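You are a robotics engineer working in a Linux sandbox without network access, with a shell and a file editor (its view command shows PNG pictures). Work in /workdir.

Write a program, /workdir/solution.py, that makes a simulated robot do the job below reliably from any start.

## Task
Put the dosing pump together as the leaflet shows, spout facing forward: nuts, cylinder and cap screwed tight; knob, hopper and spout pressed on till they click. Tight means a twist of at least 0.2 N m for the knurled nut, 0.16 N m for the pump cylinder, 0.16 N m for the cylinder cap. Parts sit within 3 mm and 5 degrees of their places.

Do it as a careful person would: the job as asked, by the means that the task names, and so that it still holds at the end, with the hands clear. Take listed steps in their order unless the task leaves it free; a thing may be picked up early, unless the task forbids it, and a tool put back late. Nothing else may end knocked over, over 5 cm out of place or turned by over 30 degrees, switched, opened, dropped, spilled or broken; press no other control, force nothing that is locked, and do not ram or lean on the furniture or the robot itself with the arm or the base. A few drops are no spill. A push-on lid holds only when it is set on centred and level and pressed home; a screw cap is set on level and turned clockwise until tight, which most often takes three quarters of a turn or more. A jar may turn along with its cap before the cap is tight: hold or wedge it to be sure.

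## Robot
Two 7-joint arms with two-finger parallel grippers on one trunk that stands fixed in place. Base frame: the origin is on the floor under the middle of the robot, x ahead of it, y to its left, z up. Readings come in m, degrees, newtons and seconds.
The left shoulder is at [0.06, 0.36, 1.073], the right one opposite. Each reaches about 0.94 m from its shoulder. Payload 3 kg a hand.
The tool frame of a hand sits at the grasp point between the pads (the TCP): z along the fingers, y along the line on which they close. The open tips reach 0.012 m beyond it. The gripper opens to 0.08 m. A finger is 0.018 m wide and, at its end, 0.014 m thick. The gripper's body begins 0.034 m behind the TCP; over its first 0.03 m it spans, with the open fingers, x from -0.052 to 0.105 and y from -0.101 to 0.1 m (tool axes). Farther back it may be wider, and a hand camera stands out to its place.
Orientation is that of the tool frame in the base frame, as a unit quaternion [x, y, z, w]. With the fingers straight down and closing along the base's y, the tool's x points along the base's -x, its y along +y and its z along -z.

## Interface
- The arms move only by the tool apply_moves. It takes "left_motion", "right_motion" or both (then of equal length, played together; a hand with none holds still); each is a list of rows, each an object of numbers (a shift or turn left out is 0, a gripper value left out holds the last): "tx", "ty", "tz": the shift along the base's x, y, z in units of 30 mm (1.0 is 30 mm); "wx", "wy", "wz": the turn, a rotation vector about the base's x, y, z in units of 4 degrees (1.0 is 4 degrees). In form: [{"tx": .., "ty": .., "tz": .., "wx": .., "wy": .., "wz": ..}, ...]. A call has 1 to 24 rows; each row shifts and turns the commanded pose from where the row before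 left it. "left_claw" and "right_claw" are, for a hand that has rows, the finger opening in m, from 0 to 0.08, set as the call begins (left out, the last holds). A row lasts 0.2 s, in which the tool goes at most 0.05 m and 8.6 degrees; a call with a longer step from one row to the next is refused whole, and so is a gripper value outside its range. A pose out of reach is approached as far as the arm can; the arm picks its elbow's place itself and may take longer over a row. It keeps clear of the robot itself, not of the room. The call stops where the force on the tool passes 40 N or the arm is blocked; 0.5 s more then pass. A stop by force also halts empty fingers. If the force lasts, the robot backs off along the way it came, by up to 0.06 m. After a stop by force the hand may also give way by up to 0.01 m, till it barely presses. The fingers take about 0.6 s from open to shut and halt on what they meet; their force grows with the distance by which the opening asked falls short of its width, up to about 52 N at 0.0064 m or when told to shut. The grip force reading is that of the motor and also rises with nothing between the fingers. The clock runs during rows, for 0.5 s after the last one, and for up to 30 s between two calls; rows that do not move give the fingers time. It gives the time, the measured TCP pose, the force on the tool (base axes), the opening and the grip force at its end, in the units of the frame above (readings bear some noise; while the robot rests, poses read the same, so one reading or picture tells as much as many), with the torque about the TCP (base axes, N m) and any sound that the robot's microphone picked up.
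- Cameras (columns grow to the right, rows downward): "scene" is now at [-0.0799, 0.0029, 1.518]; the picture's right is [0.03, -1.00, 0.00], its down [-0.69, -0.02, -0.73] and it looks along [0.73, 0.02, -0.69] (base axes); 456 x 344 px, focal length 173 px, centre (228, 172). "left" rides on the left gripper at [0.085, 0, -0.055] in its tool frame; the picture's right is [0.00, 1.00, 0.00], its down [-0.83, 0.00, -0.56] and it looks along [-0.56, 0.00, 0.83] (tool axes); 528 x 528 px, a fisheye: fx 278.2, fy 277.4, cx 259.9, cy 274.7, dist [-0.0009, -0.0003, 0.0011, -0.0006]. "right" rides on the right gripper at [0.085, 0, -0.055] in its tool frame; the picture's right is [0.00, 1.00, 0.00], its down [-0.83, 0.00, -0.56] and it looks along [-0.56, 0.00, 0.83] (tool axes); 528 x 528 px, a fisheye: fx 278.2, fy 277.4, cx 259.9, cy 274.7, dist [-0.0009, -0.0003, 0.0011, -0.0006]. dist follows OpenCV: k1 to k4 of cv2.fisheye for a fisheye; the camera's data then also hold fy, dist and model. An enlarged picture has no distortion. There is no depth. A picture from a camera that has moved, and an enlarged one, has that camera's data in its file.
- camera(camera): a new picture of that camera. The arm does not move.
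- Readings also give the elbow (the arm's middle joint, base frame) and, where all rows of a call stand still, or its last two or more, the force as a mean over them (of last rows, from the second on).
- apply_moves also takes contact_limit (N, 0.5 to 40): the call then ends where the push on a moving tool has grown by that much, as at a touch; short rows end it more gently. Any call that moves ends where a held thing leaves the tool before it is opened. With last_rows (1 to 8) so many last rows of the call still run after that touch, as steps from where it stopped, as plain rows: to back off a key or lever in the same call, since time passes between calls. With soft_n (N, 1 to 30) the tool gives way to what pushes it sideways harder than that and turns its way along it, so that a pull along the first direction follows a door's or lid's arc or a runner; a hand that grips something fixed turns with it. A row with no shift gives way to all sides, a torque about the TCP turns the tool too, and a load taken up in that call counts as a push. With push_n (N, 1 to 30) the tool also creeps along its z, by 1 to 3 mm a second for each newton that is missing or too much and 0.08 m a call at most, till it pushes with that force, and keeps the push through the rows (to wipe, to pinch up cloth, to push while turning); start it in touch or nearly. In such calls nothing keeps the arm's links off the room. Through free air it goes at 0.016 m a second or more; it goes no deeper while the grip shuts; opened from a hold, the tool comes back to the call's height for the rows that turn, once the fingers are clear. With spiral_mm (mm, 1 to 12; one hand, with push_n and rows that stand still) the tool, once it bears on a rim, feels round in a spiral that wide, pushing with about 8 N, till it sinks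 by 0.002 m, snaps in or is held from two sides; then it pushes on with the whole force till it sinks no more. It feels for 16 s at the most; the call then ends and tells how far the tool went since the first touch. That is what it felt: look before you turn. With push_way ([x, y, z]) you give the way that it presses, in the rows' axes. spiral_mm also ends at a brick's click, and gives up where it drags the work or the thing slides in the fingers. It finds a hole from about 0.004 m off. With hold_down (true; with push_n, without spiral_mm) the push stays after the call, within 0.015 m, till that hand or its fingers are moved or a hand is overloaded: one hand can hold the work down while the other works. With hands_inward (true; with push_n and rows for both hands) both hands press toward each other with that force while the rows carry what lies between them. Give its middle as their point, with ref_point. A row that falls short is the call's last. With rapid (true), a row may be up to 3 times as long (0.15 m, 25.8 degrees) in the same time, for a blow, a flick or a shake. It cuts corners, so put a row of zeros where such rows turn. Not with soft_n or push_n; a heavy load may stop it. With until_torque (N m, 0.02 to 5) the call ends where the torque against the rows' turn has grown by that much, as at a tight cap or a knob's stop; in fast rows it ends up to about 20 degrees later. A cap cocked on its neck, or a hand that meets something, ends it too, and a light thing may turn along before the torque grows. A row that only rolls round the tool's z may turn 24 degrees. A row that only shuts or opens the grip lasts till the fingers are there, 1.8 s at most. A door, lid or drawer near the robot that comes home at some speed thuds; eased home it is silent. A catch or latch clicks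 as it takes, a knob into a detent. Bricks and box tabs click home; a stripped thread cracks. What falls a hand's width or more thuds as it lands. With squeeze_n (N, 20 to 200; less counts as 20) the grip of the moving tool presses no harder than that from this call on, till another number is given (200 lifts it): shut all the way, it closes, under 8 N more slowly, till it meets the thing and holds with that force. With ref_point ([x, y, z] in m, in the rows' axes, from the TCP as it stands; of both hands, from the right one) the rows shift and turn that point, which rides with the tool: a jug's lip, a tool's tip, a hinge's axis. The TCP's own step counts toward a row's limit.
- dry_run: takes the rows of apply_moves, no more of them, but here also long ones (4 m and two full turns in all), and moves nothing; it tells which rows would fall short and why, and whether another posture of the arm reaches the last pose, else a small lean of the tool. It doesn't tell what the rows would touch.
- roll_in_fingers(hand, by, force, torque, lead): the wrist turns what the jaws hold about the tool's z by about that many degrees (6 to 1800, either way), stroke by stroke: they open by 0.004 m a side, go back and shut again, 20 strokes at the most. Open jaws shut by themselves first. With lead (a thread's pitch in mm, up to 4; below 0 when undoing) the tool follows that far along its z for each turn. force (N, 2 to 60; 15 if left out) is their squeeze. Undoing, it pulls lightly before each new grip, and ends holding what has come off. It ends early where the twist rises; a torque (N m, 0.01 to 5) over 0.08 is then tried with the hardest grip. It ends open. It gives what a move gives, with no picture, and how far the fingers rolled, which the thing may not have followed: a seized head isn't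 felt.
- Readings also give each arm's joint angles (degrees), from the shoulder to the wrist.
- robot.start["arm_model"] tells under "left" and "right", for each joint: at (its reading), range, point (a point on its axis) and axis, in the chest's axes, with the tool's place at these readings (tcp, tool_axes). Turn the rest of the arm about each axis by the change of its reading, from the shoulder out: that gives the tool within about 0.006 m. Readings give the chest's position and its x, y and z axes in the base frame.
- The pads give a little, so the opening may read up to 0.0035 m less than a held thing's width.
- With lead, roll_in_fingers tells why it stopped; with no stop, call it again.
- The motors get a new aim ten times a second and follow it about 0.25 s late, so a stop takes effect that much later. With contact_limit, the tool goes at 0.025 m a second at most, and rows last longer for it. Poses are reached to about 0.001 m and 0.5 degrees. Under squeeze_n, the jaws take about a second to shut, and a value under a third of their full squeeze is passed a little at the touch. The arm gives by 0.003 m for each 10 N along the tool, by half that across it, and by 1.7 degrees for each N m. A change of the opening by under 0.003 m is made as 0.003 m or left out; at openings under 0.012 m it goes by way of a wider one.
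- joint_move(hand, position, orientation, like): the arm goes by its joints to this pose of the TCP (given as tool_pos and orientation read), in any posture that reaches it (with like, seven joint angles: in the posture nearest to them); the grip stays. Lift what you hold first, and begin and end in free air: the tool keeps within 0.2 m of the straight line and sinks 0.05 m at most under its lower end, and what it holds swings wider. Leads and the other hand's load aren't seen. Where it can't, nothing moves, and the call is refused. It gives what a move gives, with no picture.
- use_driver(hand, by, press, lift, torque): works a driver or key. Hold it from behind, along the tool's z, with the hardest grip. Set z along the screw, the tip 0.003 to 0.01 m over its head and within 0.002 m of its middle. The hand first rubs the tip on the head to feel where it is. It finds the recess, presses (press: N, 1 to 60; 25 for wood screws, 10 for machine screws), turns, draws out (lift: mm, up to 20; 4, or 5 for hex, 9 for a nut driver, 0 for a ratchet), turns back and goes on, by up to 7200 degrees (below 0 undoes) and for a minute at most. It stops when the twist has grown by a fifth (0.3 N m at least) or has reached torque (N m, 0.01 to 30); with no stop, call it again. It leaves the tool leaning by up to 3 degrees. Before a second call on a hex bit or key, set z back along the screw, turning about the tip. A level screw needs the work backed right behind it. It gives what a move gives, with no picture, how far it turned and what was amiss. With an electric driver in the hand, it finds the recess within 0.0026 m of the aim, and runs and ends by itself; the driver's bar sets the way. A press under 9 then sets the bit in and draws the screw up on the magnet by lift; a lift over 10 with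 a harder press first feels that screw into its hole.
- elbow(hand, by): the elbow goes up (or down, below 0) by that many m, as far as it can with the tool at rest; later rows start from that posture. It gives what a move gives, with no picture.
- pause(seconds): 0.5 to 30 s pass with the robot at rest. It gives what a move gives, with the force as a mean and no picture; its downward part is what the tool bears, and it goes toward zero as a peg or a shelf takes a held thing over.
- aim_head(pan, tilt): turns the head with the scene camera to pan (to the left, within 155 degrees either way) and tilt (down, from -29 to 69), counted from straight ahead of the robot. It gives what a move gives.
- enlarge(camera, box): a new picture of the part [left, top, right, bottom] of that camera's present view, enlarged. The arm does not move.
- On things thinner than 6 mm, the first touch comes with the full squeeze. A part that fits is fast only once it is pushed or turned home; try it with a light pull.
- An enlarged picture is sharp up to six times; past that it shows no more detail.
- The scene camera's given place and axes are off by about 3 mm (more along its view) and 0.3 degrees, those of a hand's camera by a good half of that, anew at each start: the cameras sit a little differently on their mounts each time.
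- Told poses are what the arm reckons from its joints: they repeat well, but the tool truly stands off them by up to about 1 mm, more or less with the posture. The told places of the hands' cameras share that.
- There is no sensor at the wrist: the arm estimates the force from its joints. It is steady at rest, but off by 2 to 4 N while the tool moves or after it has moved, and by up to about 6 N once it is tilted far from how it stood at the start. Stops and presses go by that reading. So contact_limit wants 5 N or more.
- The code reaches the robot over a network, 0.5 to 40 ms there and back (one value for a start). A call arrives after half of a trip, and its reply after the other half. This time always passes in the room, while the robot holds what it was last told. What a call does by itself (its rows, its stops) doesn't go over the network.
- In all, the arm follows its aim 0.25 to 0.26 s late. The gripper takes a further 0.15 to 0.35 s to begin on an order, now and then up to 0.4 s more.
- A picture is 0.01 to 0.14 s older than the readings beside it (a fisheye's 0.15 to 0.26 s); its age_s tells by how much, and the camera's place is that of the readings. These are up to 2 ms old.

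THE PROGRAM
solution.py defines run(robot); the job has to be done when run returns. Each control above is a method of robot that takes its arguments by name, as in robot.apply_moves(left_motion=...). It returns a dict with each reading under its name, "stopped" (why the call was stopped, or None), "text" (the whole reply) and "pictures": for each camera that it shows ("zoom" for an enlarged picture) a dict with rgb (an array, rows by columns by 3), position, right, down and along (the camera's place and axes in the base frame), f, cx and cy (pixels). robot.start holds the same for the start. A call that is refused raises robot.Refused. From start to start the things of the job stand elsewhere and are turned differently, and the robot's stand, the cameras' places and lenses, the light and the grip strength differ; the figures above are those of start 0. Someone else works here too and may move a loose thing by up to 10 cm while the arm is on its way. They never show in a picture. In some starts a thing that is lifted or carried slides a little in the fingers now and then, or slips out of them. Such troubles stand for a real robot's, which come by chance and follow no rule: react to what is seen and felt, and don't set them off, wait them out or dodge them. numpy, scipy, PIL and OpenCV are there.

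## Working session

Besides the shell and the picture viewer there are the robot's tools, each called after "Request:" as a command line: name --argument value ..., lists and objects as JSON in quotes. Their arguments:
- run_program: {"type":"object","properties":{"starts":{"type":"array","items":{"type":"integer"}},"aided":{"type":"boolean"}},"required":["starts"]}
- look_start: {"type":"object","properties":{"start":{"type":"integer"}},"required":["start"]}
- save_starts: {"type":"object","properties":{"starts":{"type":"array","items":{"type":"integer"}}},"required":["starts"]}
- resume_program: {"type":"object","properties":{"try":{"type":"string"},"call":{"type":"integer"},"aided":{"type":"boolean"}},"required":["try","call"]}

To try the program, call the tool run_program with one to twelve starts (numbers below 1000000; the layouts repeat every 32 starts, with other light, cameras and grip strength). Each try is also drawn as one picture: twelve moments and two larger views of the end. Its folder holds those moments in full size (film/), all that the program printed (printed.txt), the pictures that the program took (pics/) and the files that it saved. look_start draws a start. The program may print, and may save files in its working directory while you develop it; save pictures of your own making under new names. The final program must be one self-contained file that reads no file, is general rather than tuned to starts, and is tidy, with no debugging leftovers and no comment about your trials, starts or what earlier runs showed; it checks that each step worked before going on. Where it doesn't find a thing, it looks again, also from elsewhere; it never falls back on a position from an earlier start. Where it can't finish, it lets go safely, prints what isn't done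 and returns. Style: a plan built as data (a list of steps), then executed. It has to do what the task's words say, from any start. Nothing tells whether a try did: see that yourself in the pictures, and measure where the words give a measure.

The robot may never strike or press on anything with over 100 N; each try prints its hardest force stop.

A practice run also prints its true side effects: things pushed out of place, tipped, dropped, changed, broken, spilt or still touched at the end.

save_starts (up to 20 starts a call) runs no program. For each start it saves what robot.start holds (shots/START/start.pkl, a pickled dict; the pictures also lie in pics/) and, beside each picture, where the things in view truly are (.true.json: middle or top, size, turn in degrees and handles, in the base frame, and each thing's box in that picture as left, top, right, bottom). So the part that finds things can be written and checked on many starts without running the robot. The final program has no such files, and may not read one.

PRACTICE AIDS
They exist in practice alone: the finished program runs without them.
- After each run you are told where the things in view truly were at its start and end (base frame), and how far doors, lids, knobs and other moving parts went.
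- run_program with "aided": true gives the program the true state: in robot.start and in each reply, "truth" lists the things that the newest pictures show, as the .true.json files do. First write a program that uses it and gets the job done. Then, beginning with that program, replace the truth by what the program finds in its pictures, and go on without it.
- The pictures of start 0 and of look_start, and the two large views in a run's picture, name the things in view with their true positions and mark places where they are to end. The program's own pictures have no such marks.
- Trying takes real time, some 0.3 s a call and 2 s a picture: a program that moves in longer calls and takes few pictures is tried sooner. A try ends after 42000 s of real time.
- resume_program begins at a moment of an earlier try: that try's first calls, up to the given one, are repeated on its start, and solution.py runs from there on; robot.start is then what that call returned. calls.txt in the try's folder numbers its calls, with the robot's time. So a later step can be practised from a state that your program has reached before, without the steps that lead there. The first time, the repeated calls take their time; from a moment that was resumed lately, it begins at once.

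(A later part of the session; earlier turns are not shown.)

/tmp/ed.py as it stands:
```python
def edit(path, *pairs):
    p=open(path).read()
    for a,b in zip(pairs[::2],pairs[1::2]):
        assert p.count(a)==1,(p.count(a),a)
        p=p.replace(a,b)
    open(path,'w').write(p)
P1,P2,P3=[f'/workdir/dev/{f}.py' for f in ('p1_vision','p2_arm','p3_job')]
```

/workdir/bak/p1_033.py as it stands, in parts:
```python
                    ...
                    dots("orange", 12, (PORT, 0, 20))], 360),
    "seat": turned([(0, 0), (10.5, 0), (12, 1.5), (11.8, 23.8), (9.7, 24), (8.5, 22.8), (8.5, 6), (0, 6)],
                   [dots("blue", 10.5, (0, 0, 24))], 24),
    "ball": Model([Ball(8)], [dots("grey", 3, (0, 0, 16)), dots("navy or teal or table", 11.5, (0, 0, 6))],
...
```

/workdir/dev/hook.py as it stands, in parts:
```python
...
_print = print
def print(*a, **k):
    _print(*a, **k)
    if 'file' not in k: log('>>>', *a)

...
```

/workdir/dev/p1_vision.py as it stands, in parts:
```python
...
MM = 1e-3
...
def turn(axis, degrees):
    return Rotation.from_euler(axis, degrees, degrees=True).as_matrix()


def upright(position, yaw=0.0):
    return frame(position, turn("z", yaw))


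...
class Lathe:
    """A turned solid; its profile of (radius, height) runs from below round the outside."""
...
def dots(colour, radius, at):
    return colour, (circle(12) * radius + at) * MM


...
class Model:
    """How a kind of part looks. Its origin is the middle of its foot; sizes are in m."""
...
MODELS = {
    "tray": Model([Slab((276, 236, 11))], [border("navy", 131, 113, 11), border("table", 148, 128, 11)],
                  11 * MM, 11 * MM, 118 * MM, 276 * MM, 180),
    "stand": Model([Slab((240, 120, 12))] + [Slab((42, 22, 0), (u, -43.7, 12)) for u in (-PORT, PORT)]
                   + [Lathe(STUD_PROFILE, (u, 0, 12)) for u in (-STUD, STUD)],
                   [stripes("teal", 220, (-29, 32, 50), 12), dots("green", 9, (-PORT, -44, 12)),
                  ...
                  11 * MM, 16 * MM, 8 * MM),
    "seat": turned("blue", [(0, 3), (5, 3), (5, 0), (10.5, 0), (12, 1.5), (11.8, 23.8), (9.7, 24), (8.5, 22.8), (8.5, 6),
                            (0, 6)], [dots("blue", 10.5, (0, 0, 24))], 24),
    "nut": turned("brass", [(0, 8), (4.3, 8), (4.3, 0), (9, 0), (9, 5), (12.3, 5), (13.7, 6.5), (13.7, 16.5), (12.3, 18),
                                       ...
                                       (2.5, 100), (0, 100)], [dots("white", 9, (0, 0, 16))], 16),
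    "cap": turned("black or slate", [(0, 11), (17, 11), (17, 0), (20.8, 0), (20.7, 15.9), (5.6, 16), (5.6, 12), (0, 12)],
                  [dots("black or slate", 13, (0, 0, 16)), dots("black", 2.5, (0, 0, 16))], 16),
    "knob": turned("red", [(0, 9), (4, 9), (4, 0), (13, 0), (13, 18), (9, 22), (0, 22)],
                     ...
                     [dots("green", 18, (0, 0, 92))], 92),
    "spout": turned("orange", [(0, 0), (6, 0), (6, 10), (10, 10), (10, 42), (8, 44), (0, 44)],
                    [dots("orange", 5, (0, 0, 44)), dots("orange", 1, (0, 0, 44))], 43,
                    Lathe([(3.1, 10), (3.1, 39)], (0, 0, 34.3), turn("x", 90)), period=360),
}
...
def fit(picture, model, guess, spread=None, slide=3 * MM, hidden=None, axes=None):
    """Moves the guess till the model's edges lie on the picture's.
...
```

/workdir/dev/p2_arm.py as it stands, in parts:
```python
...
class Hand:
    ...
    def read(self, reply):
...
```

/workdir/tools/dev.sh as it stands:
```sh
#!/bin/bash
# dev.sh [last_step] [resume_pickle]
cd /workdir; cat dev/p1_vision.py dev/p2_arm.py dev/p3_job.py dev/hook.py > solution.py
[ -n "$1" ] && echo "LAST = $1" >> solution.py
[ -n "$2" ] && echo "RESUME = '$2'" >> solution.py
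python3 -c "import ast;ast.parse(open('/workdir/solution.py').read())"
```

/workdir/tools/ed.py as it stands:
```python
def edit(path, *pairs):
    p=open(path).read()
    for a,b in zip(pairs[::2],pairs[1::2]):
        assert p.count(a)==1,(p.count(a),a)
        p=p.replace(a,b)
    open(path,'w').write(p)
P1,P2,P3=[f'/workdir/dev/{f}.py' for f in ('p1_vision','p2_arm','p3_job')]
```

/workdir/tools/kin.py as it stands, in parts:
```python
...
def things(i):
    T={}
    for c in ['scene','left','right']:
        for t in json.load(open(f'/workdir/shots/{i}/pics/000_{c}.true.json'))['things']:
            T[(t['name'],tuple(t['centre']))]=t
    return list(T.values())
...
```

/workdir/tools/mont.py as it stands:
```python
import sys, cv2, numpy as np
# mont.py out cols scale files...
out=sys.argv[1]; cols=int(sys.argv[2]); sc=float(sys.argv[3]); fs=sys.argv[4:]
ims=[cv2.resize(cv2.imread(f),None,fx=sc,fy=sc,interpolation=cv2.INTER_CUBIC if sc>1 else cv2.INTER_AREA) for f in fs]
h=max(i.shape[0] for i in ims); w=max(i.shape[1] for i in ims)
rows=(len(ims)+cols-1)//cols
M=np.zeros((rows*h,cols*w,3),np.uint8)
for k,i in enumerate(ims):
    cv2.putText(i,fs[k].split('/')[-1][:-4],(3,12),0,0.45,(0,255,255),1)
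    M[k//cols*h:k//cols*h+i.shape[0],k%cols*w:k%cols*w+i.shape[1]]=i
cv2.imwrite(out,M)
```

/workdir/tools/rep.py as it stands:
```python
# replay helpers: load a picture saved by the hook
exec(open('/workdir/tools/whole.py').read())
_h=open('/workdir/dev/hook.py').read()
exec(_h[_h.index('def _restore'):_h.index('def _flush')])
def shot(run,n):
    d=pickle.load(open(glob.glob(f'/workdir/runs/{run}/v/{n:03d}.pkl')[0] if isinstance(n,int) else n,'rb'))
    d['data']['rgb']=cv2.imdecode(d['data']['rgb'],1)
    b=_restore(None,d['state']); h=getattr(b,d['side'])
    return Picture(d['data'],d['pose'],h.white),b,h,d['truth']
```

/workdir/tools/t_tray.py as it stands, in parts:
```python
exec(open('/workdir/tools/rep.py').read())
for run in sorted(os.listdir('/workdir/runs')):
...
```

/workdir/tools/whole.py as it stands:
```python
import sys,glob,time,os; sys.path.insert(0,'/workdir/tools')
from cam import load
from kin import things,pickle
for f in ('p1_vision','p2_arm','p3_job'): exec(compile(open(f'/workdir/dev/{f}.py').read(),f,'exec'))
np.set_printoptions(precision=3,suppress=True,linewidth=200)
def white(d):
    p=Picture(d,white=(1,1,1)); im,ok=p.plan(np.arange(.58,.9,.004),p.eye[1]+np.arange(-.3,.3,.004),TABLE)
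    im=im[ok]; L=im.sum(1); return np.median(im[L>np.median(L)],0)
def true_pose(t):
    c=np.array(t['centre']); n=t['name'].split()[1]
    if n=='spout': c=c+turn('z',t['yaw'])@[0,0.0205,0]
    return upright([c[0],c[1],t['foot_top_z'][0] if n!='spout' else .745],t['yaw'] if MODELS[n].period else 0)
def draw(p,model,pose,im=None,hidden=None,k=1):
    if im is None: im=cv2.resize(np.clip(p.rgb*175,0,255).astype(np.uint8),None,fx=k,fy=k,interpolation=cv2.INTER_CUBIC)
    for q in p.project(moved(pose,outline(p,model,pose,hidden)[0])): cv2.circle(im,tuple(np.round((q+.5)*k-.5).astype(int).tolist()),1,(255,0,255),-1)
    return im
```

```bash
cd /workdir; python3 - <<'E'
import sys; sys.path.insert(0,'tools')
from kin import things
for t in things(3): print(t['name'],t['size'],t.get('foot_top_z'))
E
cat tools/pm.sh; grep -n "fit spout" runs/033_start25/log.txt | cut -c1-200; grep -n "picture" runs/033_start25/log.txt | tail -8
```

```text
pump stand [0.24, 0.12, 0.079] [0.74, 0.819]
valve block [0.216, 0.048, 0.03] [0.745, 0.775]
pump gasket [0.216, 0.048, 0.003] [0.757, 0.76]
valve cover [0.216, 0.048, 0.02] [0.745, 0.765]
valve seat [0.024, 0.024, 0.024] [0.745, 0.769]
valve ball [0.016, 0.016, 0.016] [0.745, 0.761]
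valve seat [0.024, 0.024, 0.024] [0.745, 0.769]
valve ball [0.016, 0.016, 0.016] [0.745, 0.761]
pump piston [0.025, 0.025, 0.1] [0.745, 0.845]
knurled nut [0.028, 0.026, 0.018] [0.745, 0.763]
knurled nut [0.028, 0.026, 0.018] [0.745, 0.763]
pump cylinder [0.034, 0.034, 0.076] [0.745, 0.821]
cylinder cap [0.042, 0.04, 0.016] [0.745, 0.761]
piston knob [0.026, 0.026, 0.022] [0.745, 0.767]
pump hopper [0.056, 0.056, 0.092] [0.745, 0.837]
pump spout [0.02, 0.061, 0.044] [0.744, 0.789]
#!/bin/bash
# pm.sh run kind cols scale : montage of the close-ups of one drop test that were followed by a fit of that kind
N=$(awk -v k="test $2" '/=== step/{on=index($0,k)>0} on' /workdir/runs/$1/log.txt | grep -A1 picture | grep -B1 "fit $2" | grep picture | sed -E 's/.*picture ([0-9]+).*/\1/' | sed -n "${5:-2,13}p")
python3 /workdir/tools/mont.py /tmp/m.png $3 $4 $(for n in $N; do printf "/workdir/runs/$1/v/%03d.jpg " $n; done)
26:[   8    3.0]     fit spout sup 0.61 col 0.99 at [806.5, -246.6, 745.0] yaw -1.0 tilt 0.0 shift [-0.6, 0.1, 0.0] | err [2.2, 5.8] z 1.0 yaw 3.0 tilt 1
27:[   8    3.0]     fit spout sup 0.62 col 0.99 at [806.5, -246.6, 745.0] yaw -4.9 tilt 0.0 shift [-0.0, -0.0, 0.0] | err [1.2, 5.8] z 1.0 yaw -0.9 tilt 1
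1112:[ 418  830.9]     fit spout sup 0.66 col 0.75 at [805.5, -246.9, 745.0] yaw -3.8 tilt 0.0 shift [-1.0, -0.3, -0.0] | err [0.5, 5.5] z 1.0 yaw 0.2 tilt 1
1113:[ 418  830.9]     fit spout sup 0.65 col 0.75 at [805.5, -246.9, 745.0] yaw -3.8 tilt 0.0 shift [0.0, -0.3, -0.0] | err [0.5, 5.5] z 1.0 yaw 0.2 tilt 1
1114:[ 418  830.9]     fit spout sup 0.66 col 0.75 at [805.5, -246.9, 745.0] yaw -3.7 tilt 0.0 shift [-0.0, 0.0, -0.0] | err [0.5, 5.5] z 1.0 yaw 0.3 tilt 1
1115:[ 418  830.9]     fit spout sup 0.28 col 0.73 at [791.0, -259.2, 745.0] yaw -5.2 tilt 0.0 shift [0.5, -1.5, -0.0] | err [-14.3, -6.7] z 1.0 yaw -1.2 tilt 1
1116:[ 418  830.9]     fit spout sup 0.28 col 0.70 at [791.1, -259.2, 745.0] yaw 7.2 tilt 0.0 shift [0.1, -0.0, -0.0] | err [-11.1, -6.6] z 1.0 yaw 11.2 tilt 1
1124:[ 425  843.6]     fit spout sup 0.72 col 0.96 at [650.1, 137.8, 831.8] yaw 127.9 tilt 0.2 shift [0.3, 0.0, -0.0] | err [-4.3, -3.2] z 0.8 yaw -0.1 tilt 1
1125:[ 425  843.6]     fit spout sup 0.64 col 0.96 at [653.1, 138.1, 833.8] yaw 127.2 tilt 0.5 shift [3.3, 0.3, -0.0] | err [-1.4, -3.2] z 2.8 yaw -0.8 tilt 1
1126:[ 425  843.6]     fit spout sup 0.44 col 0.68 at [649.5, 137.9, 834.8] yaw 128.9 tilt 0.3 shift [-0.3, 0.1, -0.0] | err [-5.1, -2.8] z 3.8 yaw 0.9 tilt 1
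1127:[ 425  843.6]     fit spout sup 0.43 col 0.68 at [650.6, 138.0, 835.8] yaw 128.7 tilt 0.0 shift [0.8, 0.2, -0.0] | err [-4.0, -2.9] z 4.8 yaw 0.7 tilt 1
1128:[ 425  843.6]     fit spout sup 0.66 col 0.96 at [647.7, 138.1, 829.8] yaw 128.1 tilt 0.2 shift [-2.1, 0.3, 0.0] | err [-6.7, -2.9] z -1.2 yaw 0.1 tilt 1
1129:[ 425  843.6]     fit spout sup 0.57 col 0.96 at [647.1, 138.2, 828.8] yaw 128.2 tilt 0.3 shift [-2.7, 0.4, 0.0] | err [-7.6, -2.8] z -2.2 yaw 0.2 tilt 1
1130:[ 425  843.6]     fit spout sup 0.51 col 0.95 at [646.4, 138.2, 827.8] yaw 127.2 tilt 0.7 shift [-3.5, 0.4, 0.0] | err [-8.3, -2.9] z -3.2 yaw -0.8 tilt 1
1131:[ 425  843.6]     fit spout sup 0.31 col 0.93 at [648.2, 139.3, 826.8] yaw 129.9 tilt 0.3 shift [-1.6, 1.5, -0.0] | err [-6.5, -1.2] z -4.2 yaw 1.9 tilt 1
1132:[ 425  843.6]     fit spout sup 0.33 col 0.93 at [647.3, 138.1, 825.8] yaw 128.2 tilt 0.4 shift [-2.5, 0.3, -0.0] | err [-7.1, -2.8] z -5.2 yaw 0.2 tilt 1
1133:[ 425  843.6]     fit spout sup 0.32 col 0.93 at [646.5, 138.2, 824.8] yaw 128.3 tilt 0.1 shift [-3.3, 0.5, -0.0] | err [-8.0, -2.7] z -6.2 yaw 0.3 tilt 1
1134:[ 425  843.6]     fit spout sup 0.34 col 0.93 at [645.7, 138.2, 823.8] yaw 126.2 tilt 0.2 shift [-4.1, 0.4, -0.0] | err [-8.5, -3.2] z -7.2 yaw -1.8 tilt 1
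1135:[ 425  843.6]     fit spout sup 0.28 col 0.84 at [650.3, 137.7, 822.8] yaw 125.9 tilt 0.1 shift [0.5, -0.0, -0.0] | err [-3.9, -3.7] z -8.2 yaw -2.1 tilt 1
1136:[ 425  843.6]     fit spout sup 0.24 col 0.79 at [650.6, 138.0, 821.8] yaw 127.2 tilt 0.2 shift [0.8, 0.2, 0.0] | err [-3.8, -3.2] z -9.2 yaw -0.8 tilt 1
1164:[ 443  862.1]     fit spout sup 0.78 col 0.99 at [649.7, 138.4, 797.1] yaw 129.6 tilt 0.2 shift [0.2, 0.2, 0.1] | err [-5.0, -3.4] z 0.1 yaw -0.4 tilt 0
1165:[ 443  862.1]     fit spout sup 0.78 col 0.99 at [649.9, 138.3, 797.2] yaw 129.6 tilt 0.1 shift [0.4, 0.2, -3.8] | err [-4.8, -3.4] z 0.2 yaw -0.4 tilt 0
1166:[ 443  862.1]     fit spout sup 0.38 col 0.80 at [649.8, 138.3, 801.9] yaw 130.1 tilt 0.3 shift [0.3, 0.2, -3.1] | err [-5.0, -3.2] z 4.9 yaw 0.1 tilt 0
1167:[ 443  862.1]     fit spout sup 0.39 col 0.07 at [649.9, 138.3, 809.9] yaw 128.8 tilt 0.3 shift [0.4, 0.2, -0.1] | err [-4.6, -3.5] z 12.9 yaw -1.2 tilt 0
1168:[ 443  862.1]     fit spout sup 0.38 col 0.00 at [649.7, 138.3, 814.4] yaw 130.3 tilt 0.4 shift [0.2, 0.1, -1.6] | err [-5.2, -3.1] z 17.4 yaw 0.3 tilt 0
1169:[ 443  862.1]     fit spout sup 0.49 col 0.00 at [648.1, 138.5, 826.8] yaw 132.0 tilt 1.0 shift [-1.4, 0.4, 3.8] | err [-6.7, -2.9] z 29.8 yaw 2.0 tilt 0
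1096:[ 414  820.4] picture 108 left closeup f499
1100:[ 415  820.4] picture 109 left closeup f499
1111:[ 418  830.9] picture 110 right closeup f781
1123:[ 425  843.6] picture 111 right closeup f737
1137:[ 426  843.6] picture 112 right closeup f877
1146:[ 432  852.2] picture 113 right closeup f851
1159:[ 442  862.1] picture 114 right closeup f846
1163:[ 443  862.1] picture 115 right closeup f845
```

```bash
cd /workdir; python3 tools/mont.py /tmp/m.png 3 1.0 runs/033_start25/v/110.jpg runs/033_start25/v/111.jpg runs/033_start25/v/115.jpg
```

```text
(no output)
```

View /tmp/m.png

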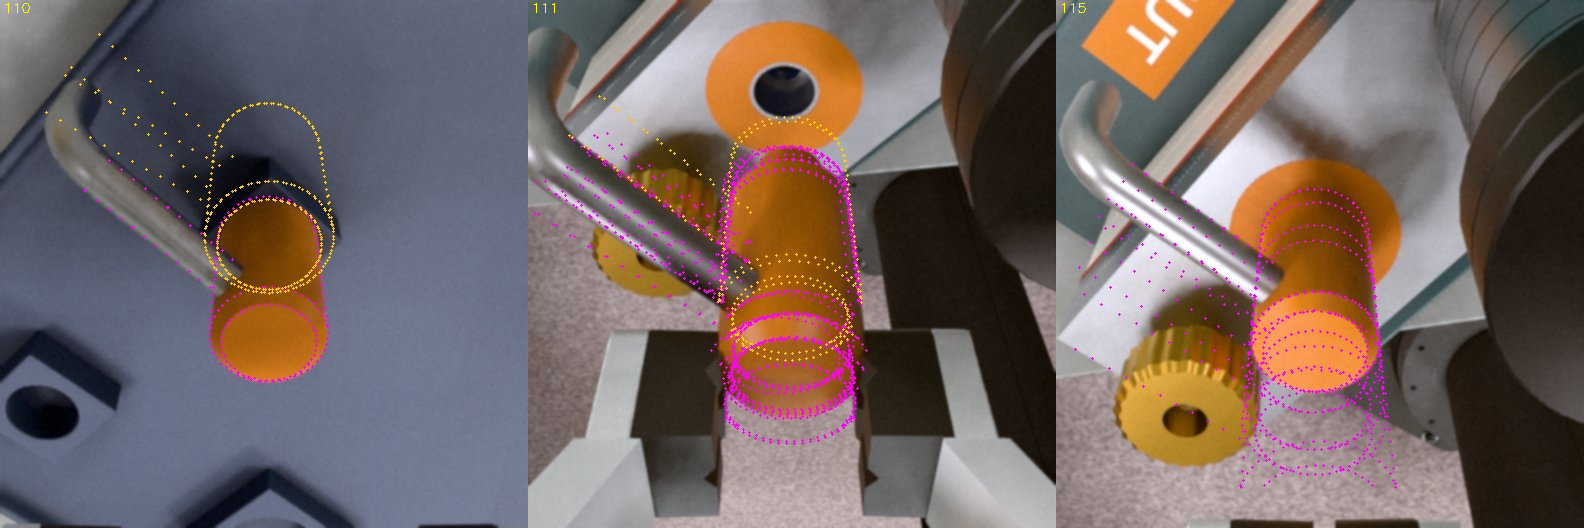

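```bash
cd /workdir; cat > /tmp/a.py <<'E'
exec(open('/workdir/tools/rep.py').read())
M=MODELS['spout']; body=replace(M,shapes=M.shapes[:1])
V=[]
for n,pos,yaw in ((110,(805.5,-246.9,745),-3.8),(111,(650.1,137.8,831.8),127.9),(115,(649.7,138.4,797.1),129.6)):
    p,b,h,T=shot('033_start25',n); V.append((p,fit(p,M,upright(np.array(pos)*MM,yaw),(MM,MM,.2*MM,.3,.3,3),hidden=h.hides).pose,h))
def sup(shapes):
    m=Model(shapes,[],0,.044,.06)
    return [fit(p,m,q,(1e-5,1e-5,1e-5,1e-3,1e-3,.3),0,h.hides).support for p,q,h in V]
for z in (32,33,34,35):
    for r in (2.8,3.1,3.5): print('z',z,'r',r,np.round(sup([Lathe([(r,11),(r,40)],(0,0,z),turn('x',90))]),2))
for y in (46,47,48,49,50,51): print('y',y,np.round(sup([Lathe([(3.1,14),(3.1,30)],(0,-y,0))]),2))
m=replace(M,shapes=[M.shapes[0],Lathe([(3.1,10),(3.1,41)],(0,0,34),turn('x',90)),Lathe([(0,18),(3.1,18),(3.1,27)],(0,-48,0))])
cv2.imwrite('/tmp/m.png',np.hstack([draw(p,m,q,hidden=h.hides) for p,q,h in V])[:,:,::-1])
E
python3 /tmp/a.py
```

```text
z 32 r 2.8 [0.57 0.37 0.54]
z 32 r 3.1 [0.64 0.43 0.34]
z 32 r 3.5 [0.24 0.39 0.11]
z 33 r 2.8 [0.74 0.52 0.51]
z 33 r 3.1 [0.46 0.5  0.25]
z 33 r 3.5 [0.74 0.47 0.29]
z 34 r 2.8 [0.6  0.73 0.49]
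z 34 r 3.1 [0.86 0.7  0.82]
z 34 r 3.5 [0.79 0.52 0.54]
z 35 r 2.8 [0.92 0.46 0.52]
z 35 r 3.1 [0.7 0.7 0.8]
z 35 r 3.5 [0.42 0.78 0.93]
y 46 [0.49 0.   0.5 ]
y 47 [0.4 0.  0.1]
y 48 [0.19 0.   0.  ]
y 49 [0.13 0.   0.  ]
y 50 [0.08 0.   0.  ]
y 51 [0.03 0.   0.  ]
```

View /tmp/m.png

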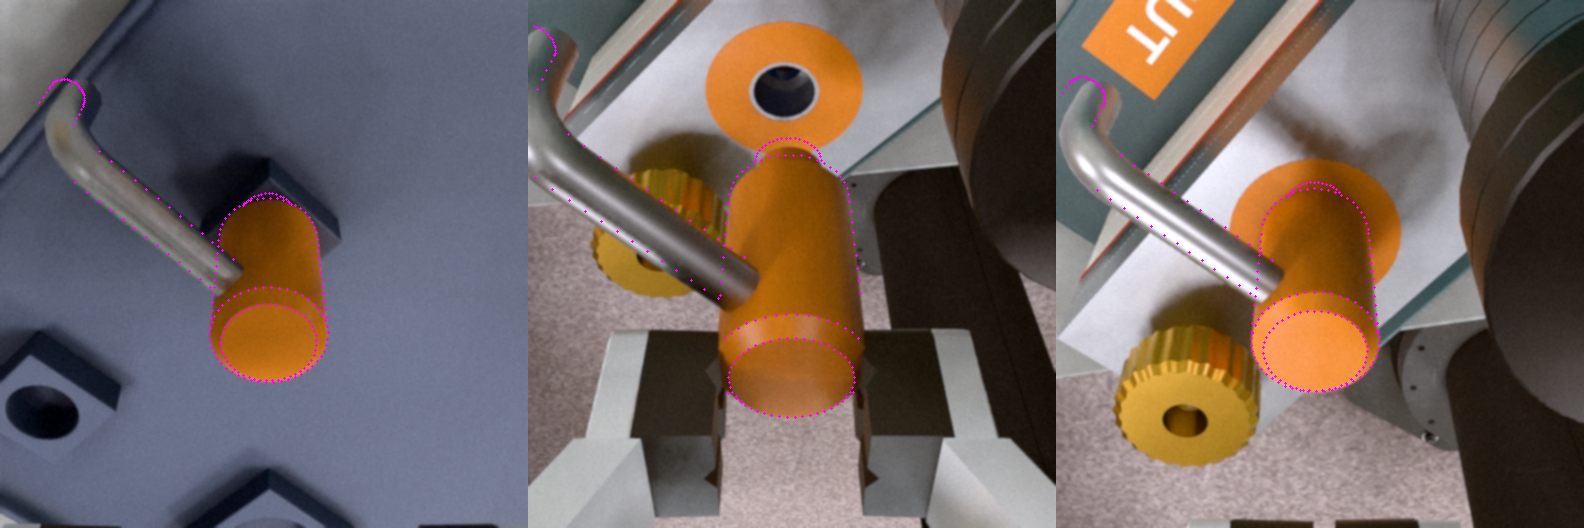

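```bash
cd /workdir; python3 - <<'E'
exec(open('/workdir/tools/ed.py').read())
edit(P1,
'''[(0, 3), (5, 3), (5, 0), (10.5, 0), (12, 1.5), (11.8, 23.8), (9.7, 24), (8.5, 22.8), (8.5, 6),
                            (0, 6)], [dots("blue", 10.5, (0, 0, 24))], 24),''',
'''[(0, 0), (10.5, 0), (12, 1.5), (11.8, 23.8), (9.7, 24), (8.5, 22.8), (8.5, 6), (0, 6)],
                   [dots("blue", 10.5, (0, 0, 24))], 24),''',
'''[(0, 11), (17, 11), (17, 0), (20.8, 0), (20.7, 15.9), (5.6, 16), (5.6, 12), (0, 12)],
''','''[(0, 13), (5.6, 13), (8, 11), (17.2, 11), (17.2, 0), (20.8, 0), (20.7, 15.9), (5.6, 16),
                                     (5.6, 13.5), (0, 13.5)],
''',
'''[(0, 0), (6, 0), (6, 10), (10, 10)''','''[(0, 0), (5, 0), (6, 1), (6, 10), (10, 10)''',
'''                    Lathe([(3.1, 10), (3.1, 39)], (0, 0, 34.3), turn("x", 90)), period=360),''',
'''                    Lathe([(3.2, 10), (3.2, 39)], (0, 0, 34.4), turn("x", 90)),
                    Lathe([(0, 17), (3.2, 17), (3.2, 26)], (0, -46, 0)), period=360),''')
edit('/workdir/dev/hook.py',"    _print(*a, **k)\n","    if not str(a[0]).startswith(('Done', 'Not done')) or 'spout' in str(a[0]): _print(*[str(x)[:130] for x in a], **k)\n")
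E
python3 tools/t_scan.py | grep -v front | cut -c1-200; tools/dev.sh
```

```text
   14  knob 2 spou 4/-0 seat 2 seat 1 pist 3 cyli 1 cap 1 nut 3 nut 3 ball 3 ball 3 bloc 2/0 gask 3/0 cove 3/0
   15  hopp 6 knob 4 spou 4/-0 seat 3 seat 4 pist 5 cyli 3 cap 3 nut 6 nut 6 ball 6 ball 4 bloc 4/-0 gask 3/-0 cove 3/-0
   15  hopp 1 knob 1 spou 1/12 seat 0 seat 0 pist 1 cyli 1 cap 1 nut 1 nut 1 ball 1 ball 1 bloc 3/-0 gask 3/-0 cove 3/-0
   15  hopp 2 knob 2 spou 2/-1 seat 2 seat 2 pist 1 cyli 1 cap 2 nut 3 nut 2 ball 3 ball 3 bloc 2/-0 gask 2/-0 cove 3/-0
   15  hopp 3 knob 3 spou 3/-1 seat 2 seat 3 pist 3 cyli 3 cap 3 nut 2 nut 3 ball 2 ball 3 bloc 1/1 gask 1/0 cove 1/0
   15  hopp 2 knob 2 spou 3/0 seat 2 seat 1 pist 3 cyli 2 cap 2 nut 3 nut 2 ball 3 ball 2 bloc 3/0 gask 3/0 cove 4/0
   15  hopp 2 knob 1 spou 2/-0 seat 1 seat 1 pist 2 cyli 2 cap 2 nut 1 nut 2 ball 3 ball 2 bloc 5/0 gask 4/0 cove 3/0
   14  hopp 0 knob 1 spou 1/1 seat 2 seat 1 pist 1 cyli 1 cap 2 nut 1 nut 1 ball 2 bloc 2/0 gask 2/0 cove 2/0
   15  hopp 3 knob 3 spou 3/1 seat 2 seat 2 pist 3 cyli 3 cap 3 nut 3 nut 3 ball 3 ball 2 bloc 0/-0 gask 0/-0 cove 0/-0
   15  hopp 3 knob 3 spou 3/1 seat 4 seat 4 pist 3 cyli 3 cap 4 nut 4 nut 4 ball 6 ball 5 bloc 1/0 gask 1/0 cove 2/0
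   15  hopp 4 knob 4 spou 4/14 seat 3 seat 3 pist 4 cyli 5 cap 3 nut 4 nut 3 ball 3 ball 3 bloc 1/0 gask 1/0 cove 1/0
```

Request:
run_program --starts '[8,13,1,28,30,23,12,3]' --aided true

```text
start 8: the program ran to its end; ended at 905 s after 464 calls; force stops 0; side effects: none; picture: runs/036_start8/film.png
truly, at the start (base frame, m): pump stand middle [0.795, 0.14, 0.78], turned 74.0 degrees; valve block middle [0.804, 0.541, 0.76], turned -25.0 degrees; pump gasket middle [0.771, 0.468, 0.758], turned -25.0 degrees; valve cover middle [0.737, 0.394, 0.755], turned -25.0 degrees; valve seat middle [0.732, -0.064, 0.757], turned -87.0 degrees; valve ball middle [0.666, -0.067, 0.753], turned -87.0 degrees; valve seat middle [0.736, -0.139, 0.757], turned -87.0 degrees; valve ball middle [0.67, -0.143, 0.753], turned -87.0 degrees; pump piston middle [0.868, -0.133, 0.795], turned -87.0 degrees; knurled nut middle [0.674, -0.219, 0.754], turned -87.0 degrees; knurled nut middle [0.74, -0.215, 0.754], turned -87.0 degrees; pump cylinder middle [0.864, -0.057, 0.783], turned -87.0 degrees; cylinder cap middle [0.798, -0.06, 0.753], turned -87.0 degrees; piston knob middle [0.802, -0.136, 0.756], turned -87.0 degrees; pump hopper middle [0.872, -0.209, 0.791], turned -87.0 degrees; pump spout middle [0.801, -0.227, 0.767], turned 3.0 degrees
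truly, at the end (base frame, m): pump stand middle [0.68, 0.109, 0.78], turned 126.0 degrees; valve block middle [0.681, 0.109, 0.769], turned -54.0 degrees; pump gasket middle [0.68, 0.109, 0.785], turned -54.0 degrees; valve cover middle [0.681, 0.108, 0.797], turned 126.0 degrees; valve seat middle [0.649, 0.153, 0.778], turned -59.0 degrees; valve ball middle [0.649, 0.154, 0.78], turned -77.0 degrees; valve seat middle [0.713, 0.064, 0.778], turned -82.0 degrees; valve ball middle [0.713, 0.064, 0.78], turned -68.0 degrees; pump piston middle [0.681, 0.108, 0.862], turned -60.0 degrees; knurled nut middle [0.626, 0.184, 0.816], turned -71.0 degrees; knurled nut middle [0.734, 0.033, 0.816], turned -86.0 degrees; pump cylinder middle [0.681, 0.108, 0.835], turned -60.0 degrees; cylinder cap middle [0.681, 0.108, 0.872], turned -53.0 degrees; piston knob middle [0.681, 0.108, 0.915], turned -66.0 degrees; pump hopper middle [0.713, 0.064, 0.843], turned -67.0 degrees; pump spout middle [0.665, 0.166, 0.819], turned 128.0 degrees
Done: setting the spout in on the OUT side and pressing it on

start 13: the program ran to its end; ended at 877 s after 446 calls; force stops 0; side effects: none; picture: runs/036_start13/film.png
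truly, at the start (base frame, m): pump stand middle [0.717, 0.01, 0.78], turned -22.0 degrees; valve block middle [0.79, 0.399, 0.76], turned -6.0 degrees; pump gasket middle [0.781, 0.319, 0.758], turned -6.0 degrees; valve cover middle [0.773, 0.238, 0.755], turned -6.0 degrees; valve seat middle [0.777, -0.223, 0.757], turned -108.0 degrees; valve ball middle [0.714, -0.202, 0.753], turned -108.0 degrees; valve seat middle [0.753, -0.295, 0.757], turned -108.0 degrees; valve ball middle [0.691, -0.274, 0.753], turned -108.0 degrees; pump piston middle [0.879, -0.336, 0.795], turned -108.0 degrees; knurled nut middle [0.667, -0.347, 0.754], turned -108.0 degrees; knurled nut middle [0.73, -0.367, 0.754], turned -108.0 degrees; pump cylinder middle [0.902, -0.264, 0.783], turned -108.0 degrees; cylinder cap middle [0.84, -0.243, 0.753], turned -108.0 degrees; piston knob middle [0.816, -0.316, 0.756], turned -108.0 degrees; pump hopper middle [0.855, -0.408, 0.791], turned -108.0 degrees; pump spout middle [0.783, -0.4, 0.767], turned -18.0 degrees
truly, at the end (base frame, m): pump stand middle [0.686, 0.051, 0.78], turned -52.0 degrees; valve block middle [0.686, 0.052, 0.769], turned -51.0 degrees; pump gasket middle [0.687, 0.051, 0.785], turned -52.0 degrees; valve cover middle [0.687, 0.052, 0.797], turned -52.0 degrees; valve seat middle [0.652, 0.095, 0.778], turned -83.0 degrees; valve ball middle [0.721, 0.009, 0.78], turned -99.0 degrees; valve seat middle [0.721, 0.009, 0.778], turned -75.0 degrees; valve ball middle [0.652, 0.095, 0.78], turned -84.0 degrees; pump piston middle [0.687, 0.052, 0.862], turned -80.0 degrees; knurled nut middle [0.628, 0.124, 0.816], turned -84.0 degrees; knurled nut middle [0.744, -0.021, 0.816], turned -102.0 degrees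; pump cylinder middle [0.687, 0.052, 0.835], turned -91.0 degrees; cylinder cap middle [0.687, 0.052, 0.872], turned -100.0 degrees; piston knob middle [0.687, 0.052, 0.915], turned -76.0 degrees; pump hopper middle [0.653, 0.095, 0.843], turned -70.0 degrees; pump spout middle [0.705, -0.003, 0.819], turned -54.0 degrees
Setback in setting the cylinder in and screwing it tight: stopped in row 4 (right hand): the held thing left the tool; the command
Setback in setting the knob in and pressing it on: the knob is not where it was
Done: setting the spout in on the OUT side and pressing it on

start 1: the program ran to its end; ended at 1231 s after 435 calls; force stops 0; side effects: none; picture: runs/036_start1/film.png
truly, at the start (base frame, m): pump stand middle [0.776, 0.034, 0.78], turned 71.0 degrees; valve block middle [0.81, 0.416, 0.76], turned -13.0 degrees; pump gasket middle [0.792, 0.337, 0.758], turned -13.0 degrees; valve cover middle [0.774, 0.258, 0.755], turned -13.0 degrees; valve seat middle [0.772, -0.204, 0.757], turned -92.0 degrees; valve ball middle [0.706, -0.201, 0.753], turned -92.0 degrees; valve seat middle [0.77, -0.28, 0.757], turned -92.0 degrees; valve ball middle [0.704, -0.277, 0.753], turned -92.0 degrees; pump piston middle [0.901, -0.284, 0.795], turned -92.0 degrees; knurled nut middle [0.701, -0.353, 0.754], turned -92.0 degrees; knurled nut middle [0.767, -0.356, 0.754], turned -92.0 degrees; pump cylinder middle [0.904, -0.208, 0.783], turned -92.0 degrees; cylinder cap middle [0.838, -0.206, 0.753], turned -92.0 degrees; piston knob middle [0.836, -0.282, 0.756], turned -92.0 degrees; pump hopper middle [0.899, -0.36, 0.791], turned -92.0 degrees; pump spout middle [0.828, -0.372, 0.767], turned -2.0 degrees
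truly, at the end (base frame, m): pump stand middle [0.693, 0.033, 0.78], turned 107.0 degrees; valve block middle [0.692, 0.033, 0.769], turned -73.0 degrees; pump gasket middle [0.692, 0.033, 0.785], turned -73.0 degrees; valve cover middle [0.692, 0.033, 0.797], turned 107.0 degrees; valve seat middle [0.709, -0.02, 0.778], turned -84.0 degrees; valve ball middle [0.71, -0.02, 0.78], turned -72.0 degrees; valve seat middle [0.676, 0.086, 0.778], turned -45.0 degrees; valve ball middle [0.677, 0.086, 0.78], turned -72.0 degrees; pump piston middle [0.692, 0.034, 0.862], turned -56.0 degrees; knurled nut middle [0.72, -0.056, 0.816], turned -92.0 degrees; knurled nut middle [0.665, 0.122, 0.816], turned -77.0 degrees; pump cylinder middle [0.692, 0.033, 0.835], turned -69.0 degrees; cylinder cap middle [0.692, 0.033, 0.872], turned -72.0 degrees; piston knob middle [0.692, 0.034, 0.915], turned -60.0 degrees; pump hopper middle [0.708, -0.019, 0.843], turned -60.0 degrees; pump spout middle [0.695, 0.092, 0.819], turned 108.0 degrees
Setback in setting the seat in on the IN side: the seat is not where it was
Setback in setting the nut in on the IN side and screwing it tight: the nut didn't come tight
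Done: setting the spout in on the OUT side and pressing it on

start 28: the program ran to its end; ended at 954 s after 470 calls; force stops 0; side effects: none; picture: runs/036_start28/film.png
truly, at the start (base frame, m): pump stand middle [0.826, 0.131, 0.78], turned -51.0 degrees; valve block middle [0.823, 0.567, 0.76], turned -14.0 degrees; pump gasket middle [0.803, 0.488, 0.758], turned -14.0 degrees; valve cover middle [0.783, 0.41, 0.755], turned -14.0 degrees; valve seat middle [0.726, -0.094, 0.757], turned -91.0 degrees; valve ball middle [0.66, -0.093, 0.753], turned -91.0 degrees; valve seat middle [0.725, -0.17, 0.757], turned -91.0 degrees; valve ball middle [0.659, -0.169, 0.753], turned -91.0 degrees; pump piston middle [0.857, -0.173, 0.795], turned -91.0 degrees; knurled nut middle [0.658, -0.245, 0.754], turned -91.0 degrees; knurled nut middle [0.724, -0.246, 0.754], turned -91.0 degrees; pump cylinder middle [0.858, -0.097, 0.783], turned -91.0 degrees; cylinder cap middle [0.792, -0.096, 0.753], turned -91.0 degrees; piston knob middle [0.791, -0.172, 0.756], turned -91.0 degrees; pump hopper middle [0.856, -0.249, 0.791], turned -91.0 degrees; pump spout middle [0.785, -0.262, 0.767], turned -1.0 degrees
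truly, at the end (base frame, m): pump stand middle [0.684, 0.094, 0.78], turned -54.0 degrees; valve block middle [0.685, 0.095, 0.769], turned -54.0 degrees; pump gasket middle [0.685, 0.094, 0.785], turned -54.0 degrees; valve cover middle [0.685, 0.094, 0.797], turned -54.0 degrees; valve seat middle [0.652, 0.139, 0.778], turned -71.0 degrees; valve ball middle [0.717, 0.05, 0.78], turned -86.0 degrees; valve seat middle [0.717, 0.05, 0.778], turned -69.0 degrees; valve ball middle [0.652, 0.14, 0.78], turned -69.0 degrees; pump piston middle [0.685, 0.094, 0.862], turned -70.0 degrees; knurled nut middle [0.63, 0.169, 0.816], turned -75.0 degrees; knurled nut middle [0.739, 0.019, 0.816], turned -81.0 degrees; pump cylinder middle [0.685, 0.094, 0.835], turned -70.0 degrees; cylinder cap middle [0.685, 0.094, 0.872], turned -62.0 degrees; piston knob middle [0.685, 0.094, 0.915], turned -68.0 degrees; pump hopper middle [0.653, 0.138, 0.843], turned 93.0 degrees; pump spout middle [0.701, 0.037, 0.819], turned -53.0 degrees
Setback in setting the hopper in on the IN side and pressing it on: stopped in row 3 (right hand): the held thing left the tool; t
Done: setting the spout in on the OUT side and pressing it on

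start 30: the program ran to its end; ended at 836 s after 430 calls; force stops 0; side effects: none; picture: runs/036_start30/film.png
truly, at the start (base frame, m): pump stand middle [0.805, 0.15, 0.78], turned 18.0 degrees; valve block middle [0.816, 0.472, 0.76], turned 3.0 degrees; pump gasket middle [0.82, 0.391, 0.758], turned 3.0 degrees; valve cover middle [0.825, 0.31, 0.755], turned 3.0 degrees; valve seat middle [0.746, -0.086, 0.757], turned -87.0 degrees; valve ball middle [0.68, -0.09, 0.753], turned -87.0 degrees; valve seat middle [0.75, -0.162, 0.757], turned -87.0 degrees; valve ball middle [0.684, -0.166, 0.753], turned -87.0 degrees; pump piston middle [0.882, -0.155, 0.795], turned -87.0 degrees; knurled nut middle [0.688, -0.242, 0.754], turned -87.0 degrees; knurled nut middle [0.754, -0.238, 0.754], turned -87.0 degrees; pump cylinder middle [0.877, -0.079, 0.783], turned -87.0 degrees; cylinder cap middle [0.812, -0.083, 0.753], turned -87.0 degrees; piston knob middle [0.816, -0.159, 0.756], turned -87.0 degrees; pump hopper middle [0.886, -0.231, 0.791], turned -87.0 degrees; pump spout middle [0.816, -0.25, 0.767], turned 3.0 degrees
truly, at the end (base frame, m): pump stand middle [0.628, 0.08, 0.78], turned -86.0 degrees; valve block middle [0.628, 0.081, 0.769], turned 94.0 degrees; pump gasket middle [0.628, 0.08, 0.785], turned -86.0 degrees; valve cover middle [0.628, 0.081, 0.797], turned -86.0 degrees; valve seat middle [0.632, 0.026, 0.778], turned -76.0 degrees; valve ball middle [0.624, 0.135, 0.78], turned -64.0 degrees; valve seat middle [0.625, 0.135, 0.778], turned -52.0 degrees; valve ball middle [0.631, 0.025, 0.78], turned -68.0 degrees; knurled nut middle [0.622, 0.173, 0.816], turned -70.0 degrees; knurled nut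 middle [0.634, -0.013, 0.816], turned -86.0 degrees; pump cylinder middle [0.628, 0.081, 0.835], turned -62.0 degrees; cylinder cap middle [0.628, 0.081, 0.872], turned -76.0 degrees; piston knob middle [0.628, 0.081, 0.915], turned -68.0 degrees; pump hopper middle [0.625, 0.135, 0.843], turned -97.0 degrees; pump spout middle [0.612, 0.027, 0.819], turned -94.0 degrees; yellow t-shirt middle [0.76, -0.537, 0.775], its own corners (two of the hem, then the upper outer ends) [[0.755, -0.617, 0.742], [0.737, -0.541, 0.741], [0.858, -0.52, 0.741], [0.687, -0.597, 0.743]], the middle of its top edge [0.812, -0.444, 0.742], 17% lying open
Done: setting the spout in on the OUT side and pressing it on

start 23: the program ran to its end; ended at 887 s after 417 calls; force stops 0; side effects: none; picture: runs/036_start23/film.png
truly, at the start (base frame, m): pump stand middle [0.768, 0.151, 0.78], turned -100.0 degrees; valve block middle [0.824, 0.523, 0.76], turned -5.0 degrees; pump gasket middle [0.817, 0.442, 0.758], turned -5.0 degrees; valve cover middle [0.809, 0.361, 0.755], turned -5.0 degrees; valve seat middle [0.744, -0.095, 0.757], turned -90.0 degrees; valve ball middle [0.678, -0.095, 0.753], turned -90.0 degrees; valve seat middle [0.744, -0.171, 0.757], turned -90.0 degrees; valve ball middle [0.678, -0.171, 0.753], turned -90.0 degrees; pump piston middle [0.876, -0.171, 0.795], turned -90.0 degrees; knurled nut middle [0.678, -0.247, 0.754], turned -90.0 degrees; knurled nut middle [0.744, -0.247, 0.754], turned -90.0 degrees; pump cylinder middle [0.876, -0.095, 0.783], turned -90.0 degrees; cylinder cap middle [0.81, -0.095, 0.753], turned -90.0 degrees; piston knob middle [0.81, -0.171, 0.756], turned -90.0 degrees; pump hopper middle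 [0.876, -0.247, 0.791], turned -90.0 degrees; pump spout middle [0.805, -0.262, 0.767], turned 0.0 degrees
truly, at the end (base frame, m): pump stand middle [0.68, 0.092, 0.78], turned -56.0 degrees; valve block middle [0.68, 0.092, 0.769], turned -56.0 degrees; pump gasket middle [0.681, 0.092, 0.785], turned -56.0 degrees; valve cover middle [0.68, 0.092, 0.797], turned -56.0 degrees; valve seat middle [0.711, 0.046, 0.778], turned -86.0 degrees; valve ball middle [0.712, 0.046, 0.78], turned -86.0 degrees; valve seat middle [0.65, 0.137, 0.778], turned -69.0 degrees; valve ball middle [0.65, 0.137, 0.78], turned -71.0 degrees; pump piston middle [0.68, 0.092, 0.862], turned -68.0 degrees; knurled nut middle [0.628, 0.169, 0.816], turned -72.0 degrees; knurled nut middle [0.732, 0.015, 0.816], turned -83.0 degrees; pump cylinder middle [0.68, 0.092, 0.835], turned -67.0 degrees; cylinder cap middle [0.68, 0.092, 0.872], turned -66.0 degrees; piston knob middle [0.68, 0.092, 0.915], turned -72.0 degrees; pump hopper middle [0.649, 0.138, 0.843], turned -55.0 degrees; pump spout middle [0.694, 0.036, 0.819], turned -58.0 degrees
Done: setting the spout in on the OUT side and pressing it on

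start 12: the program ran to its end; ended at 825 s after 406 calls; force stops 1, the hardest at 41 N; side effects: none; picture: runs/036_start12/film.png
truly, at the start (base frame, m): pump stand middle [0.749, 0.144, 0.78], turned 62.0 degrees; valve block middle [0.724, 0.527, 0.76], turned 4.0 degrees; pump gasket middle [0.73, 0.446, 0.758], turned 4.0 degrees; valve cover middle [0.736, 0.365, 0.755], turned 4.0 degrees; valve seat middle [0.688, -0.086, 0.757], turned -88.0 degrees; valve ball middle [0.622, -0.088, 0.753], turned -88.0 degrees; valve seat middle [0.691, -0.162, 0.757], turned -88.0 degrees; valve ball middle [0.625, -0.164, 0.753], turned -88.0 degrees; pump piston middle [0.823, -0.158, 0.795], turned -88.0 degrees; knurled nut middle [0.627, -0.24, 0.754], turned -88.0 degrees; knurled nut middle [0.693, -0.238, 0.754], turned -88.0 degrees; pump cylinder middle [0.82, -0.082, 0.783], turned -88.0 degrees; cylinder cap middle [0.754, -0.084, 0.753], turned -88.0 degrees; piston knob middle [0.757, -0.16, 0.756], turned -88.0 degrees; pump hopper middle [0.825, -0.234, 0.791], turned -88.0 degrees; pump spout middle [0.755, -0.251, 0.767], turned 2.0 degrees
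truly, at the end (base frame, m): pump stand middle [0.646, 0.13, 0.78], turned 129.0 degrees; valve block middle [0.646, 0.13, 0.769], turned -51.0 degrees; pump gasket middle [0.646, 0.13, 0.785], turned -51.0 degrees; valve cover middle [0.646, 0.13, 0.797], turned 129.0 degrees; valve seat middle [0.681, 0.088, 0.778], turned -84.0 degrees; valve ball middle [0.612, 0.173, 0.78], turned -64.0 degrees; valve seat middle [0.612, 0.173, 0.778], turned -64.0 degrees; valve ball middle [0.68, 0.088, 0.78], turned -64.0 degrees; pump piston middle [0.646, 0.13, 0.862], turned -61.0 degrees; knurled nut middle [0.705, 0.057, 0.816], turned -79.0 degrees; knurled nut middle [0.588, 0.202, 0.816], turned -64.0 degrees; pump cylinder middle [0.646, 0.13, 0.835], turned -57.0 degrees; cylinder cap middle [0.646, 0.13, 0.872], turned -57.0 degrees; piston knob middle [0.646, 0.13, 0.915], turned -64.0 degrees; pump hopper middle [0.68, 0.087, 0.843], turned -65.0 degrees; pump spout middle [0.627, 0.186, 0.819], turned 130.0 degrees
Done: setting the spout in on the OUT side and pressing it on

start 3: the program ran to its end; ended at 780 s after 416 calls; force stops 0; side effects: none; picture: runs/036_start3/film.png
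truly, at the start (base frame, m): pump stand middle [0.728, 0.111, 0.78], turned 15.0 degrees; valve block middle [0.765, 0.484, 0.76], turned -8.0 degrees; pump gasket middle [0.754, 0.404, 0.758], turned -8.0 degrees; valve cover middle [0.744, 0.324, 0.755], turned -8.0 degrees; valve seat middle [0.715, -0.126, 0.757], turned -86.0 degrees; valve ball middle [0.649, -0.13, 0.753], turned -86.0 degrees; valve seat middle [0.72, -0.201, 0.757], turned -86.0 degrees; valve ball middle [0.654, -0.206, 0.753], turned -86.0 degrees; pump piston middle [0.852, -0.192, 0.795], turned -86.0 degrees; knurled nut middle [0.659, -0.282, 0.754], turned -86.0 degrees; knurled nut middle [0.725, -0.277, 0.754], turned -86.0 degrees; pump cylinder middle [0.846, -0.117, 0.783], turned -86.0 degrees; cylinder cap middle [0.78, -0.121, 0.753], turned -86.0 degrees; piston knob middle [0.786, -0.197, 0.756], turned -86.0 degrees; pump hopper middle [0.857, -0.268, 0.791], turned -86.0 degrees; pump spout middle [0.787, -0.288, 0.767], turned 4.0 degrees
truly, at the end (base frame, m): pump stand middle [0.658, 0.075, 0.78], turned -35.0 degrees; valve block middle [0.659, 0.075, 0.769], turned -35.0 degrees; pump gasket middle [0.659, 0.075, 0.785], turned -35.0 degrees; valve cover middle [0.658, 0.075, 0.797], turned -35.0 degrees; valve seat middle [0.613, 0.106, 0.778], turned -60.0 degrees; valve ball middle [0.613, 0.106, 0.78], turned -75.0 degrees; valve seat middle [0.704, 0.044, 0.778], turned -74.0 degrees; valve ball middle [0.705, 0.044, 0.78], turned -74.0 degrees; pump piston middle [0.658, 0.075, 0.862], turned -64.0 degrees; knurled nut middle [0.582, 0.127, 0.816], turned -62.0 degrees; knurled nut middle [0.735, 0.022, 0.816], turned -77.0 degrees; pump cylinder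 middle [0.658, 0.075, 0.835], turned -57.0 degrees; cylinder cap middle [0.658, 0.075, 0.872], turned -74.0 degrees; piston knob middle [0.658, 0.075, 0.915], turned -60.0 degrees; pump hopper middle [0.613, 0.107, 0.843], turned -46.0 degrees; pump spout middle [0.692, 0.027, 0.819], turned -35.0 degrees
Done: setting the spout in on the OUT side and pressing it on
```

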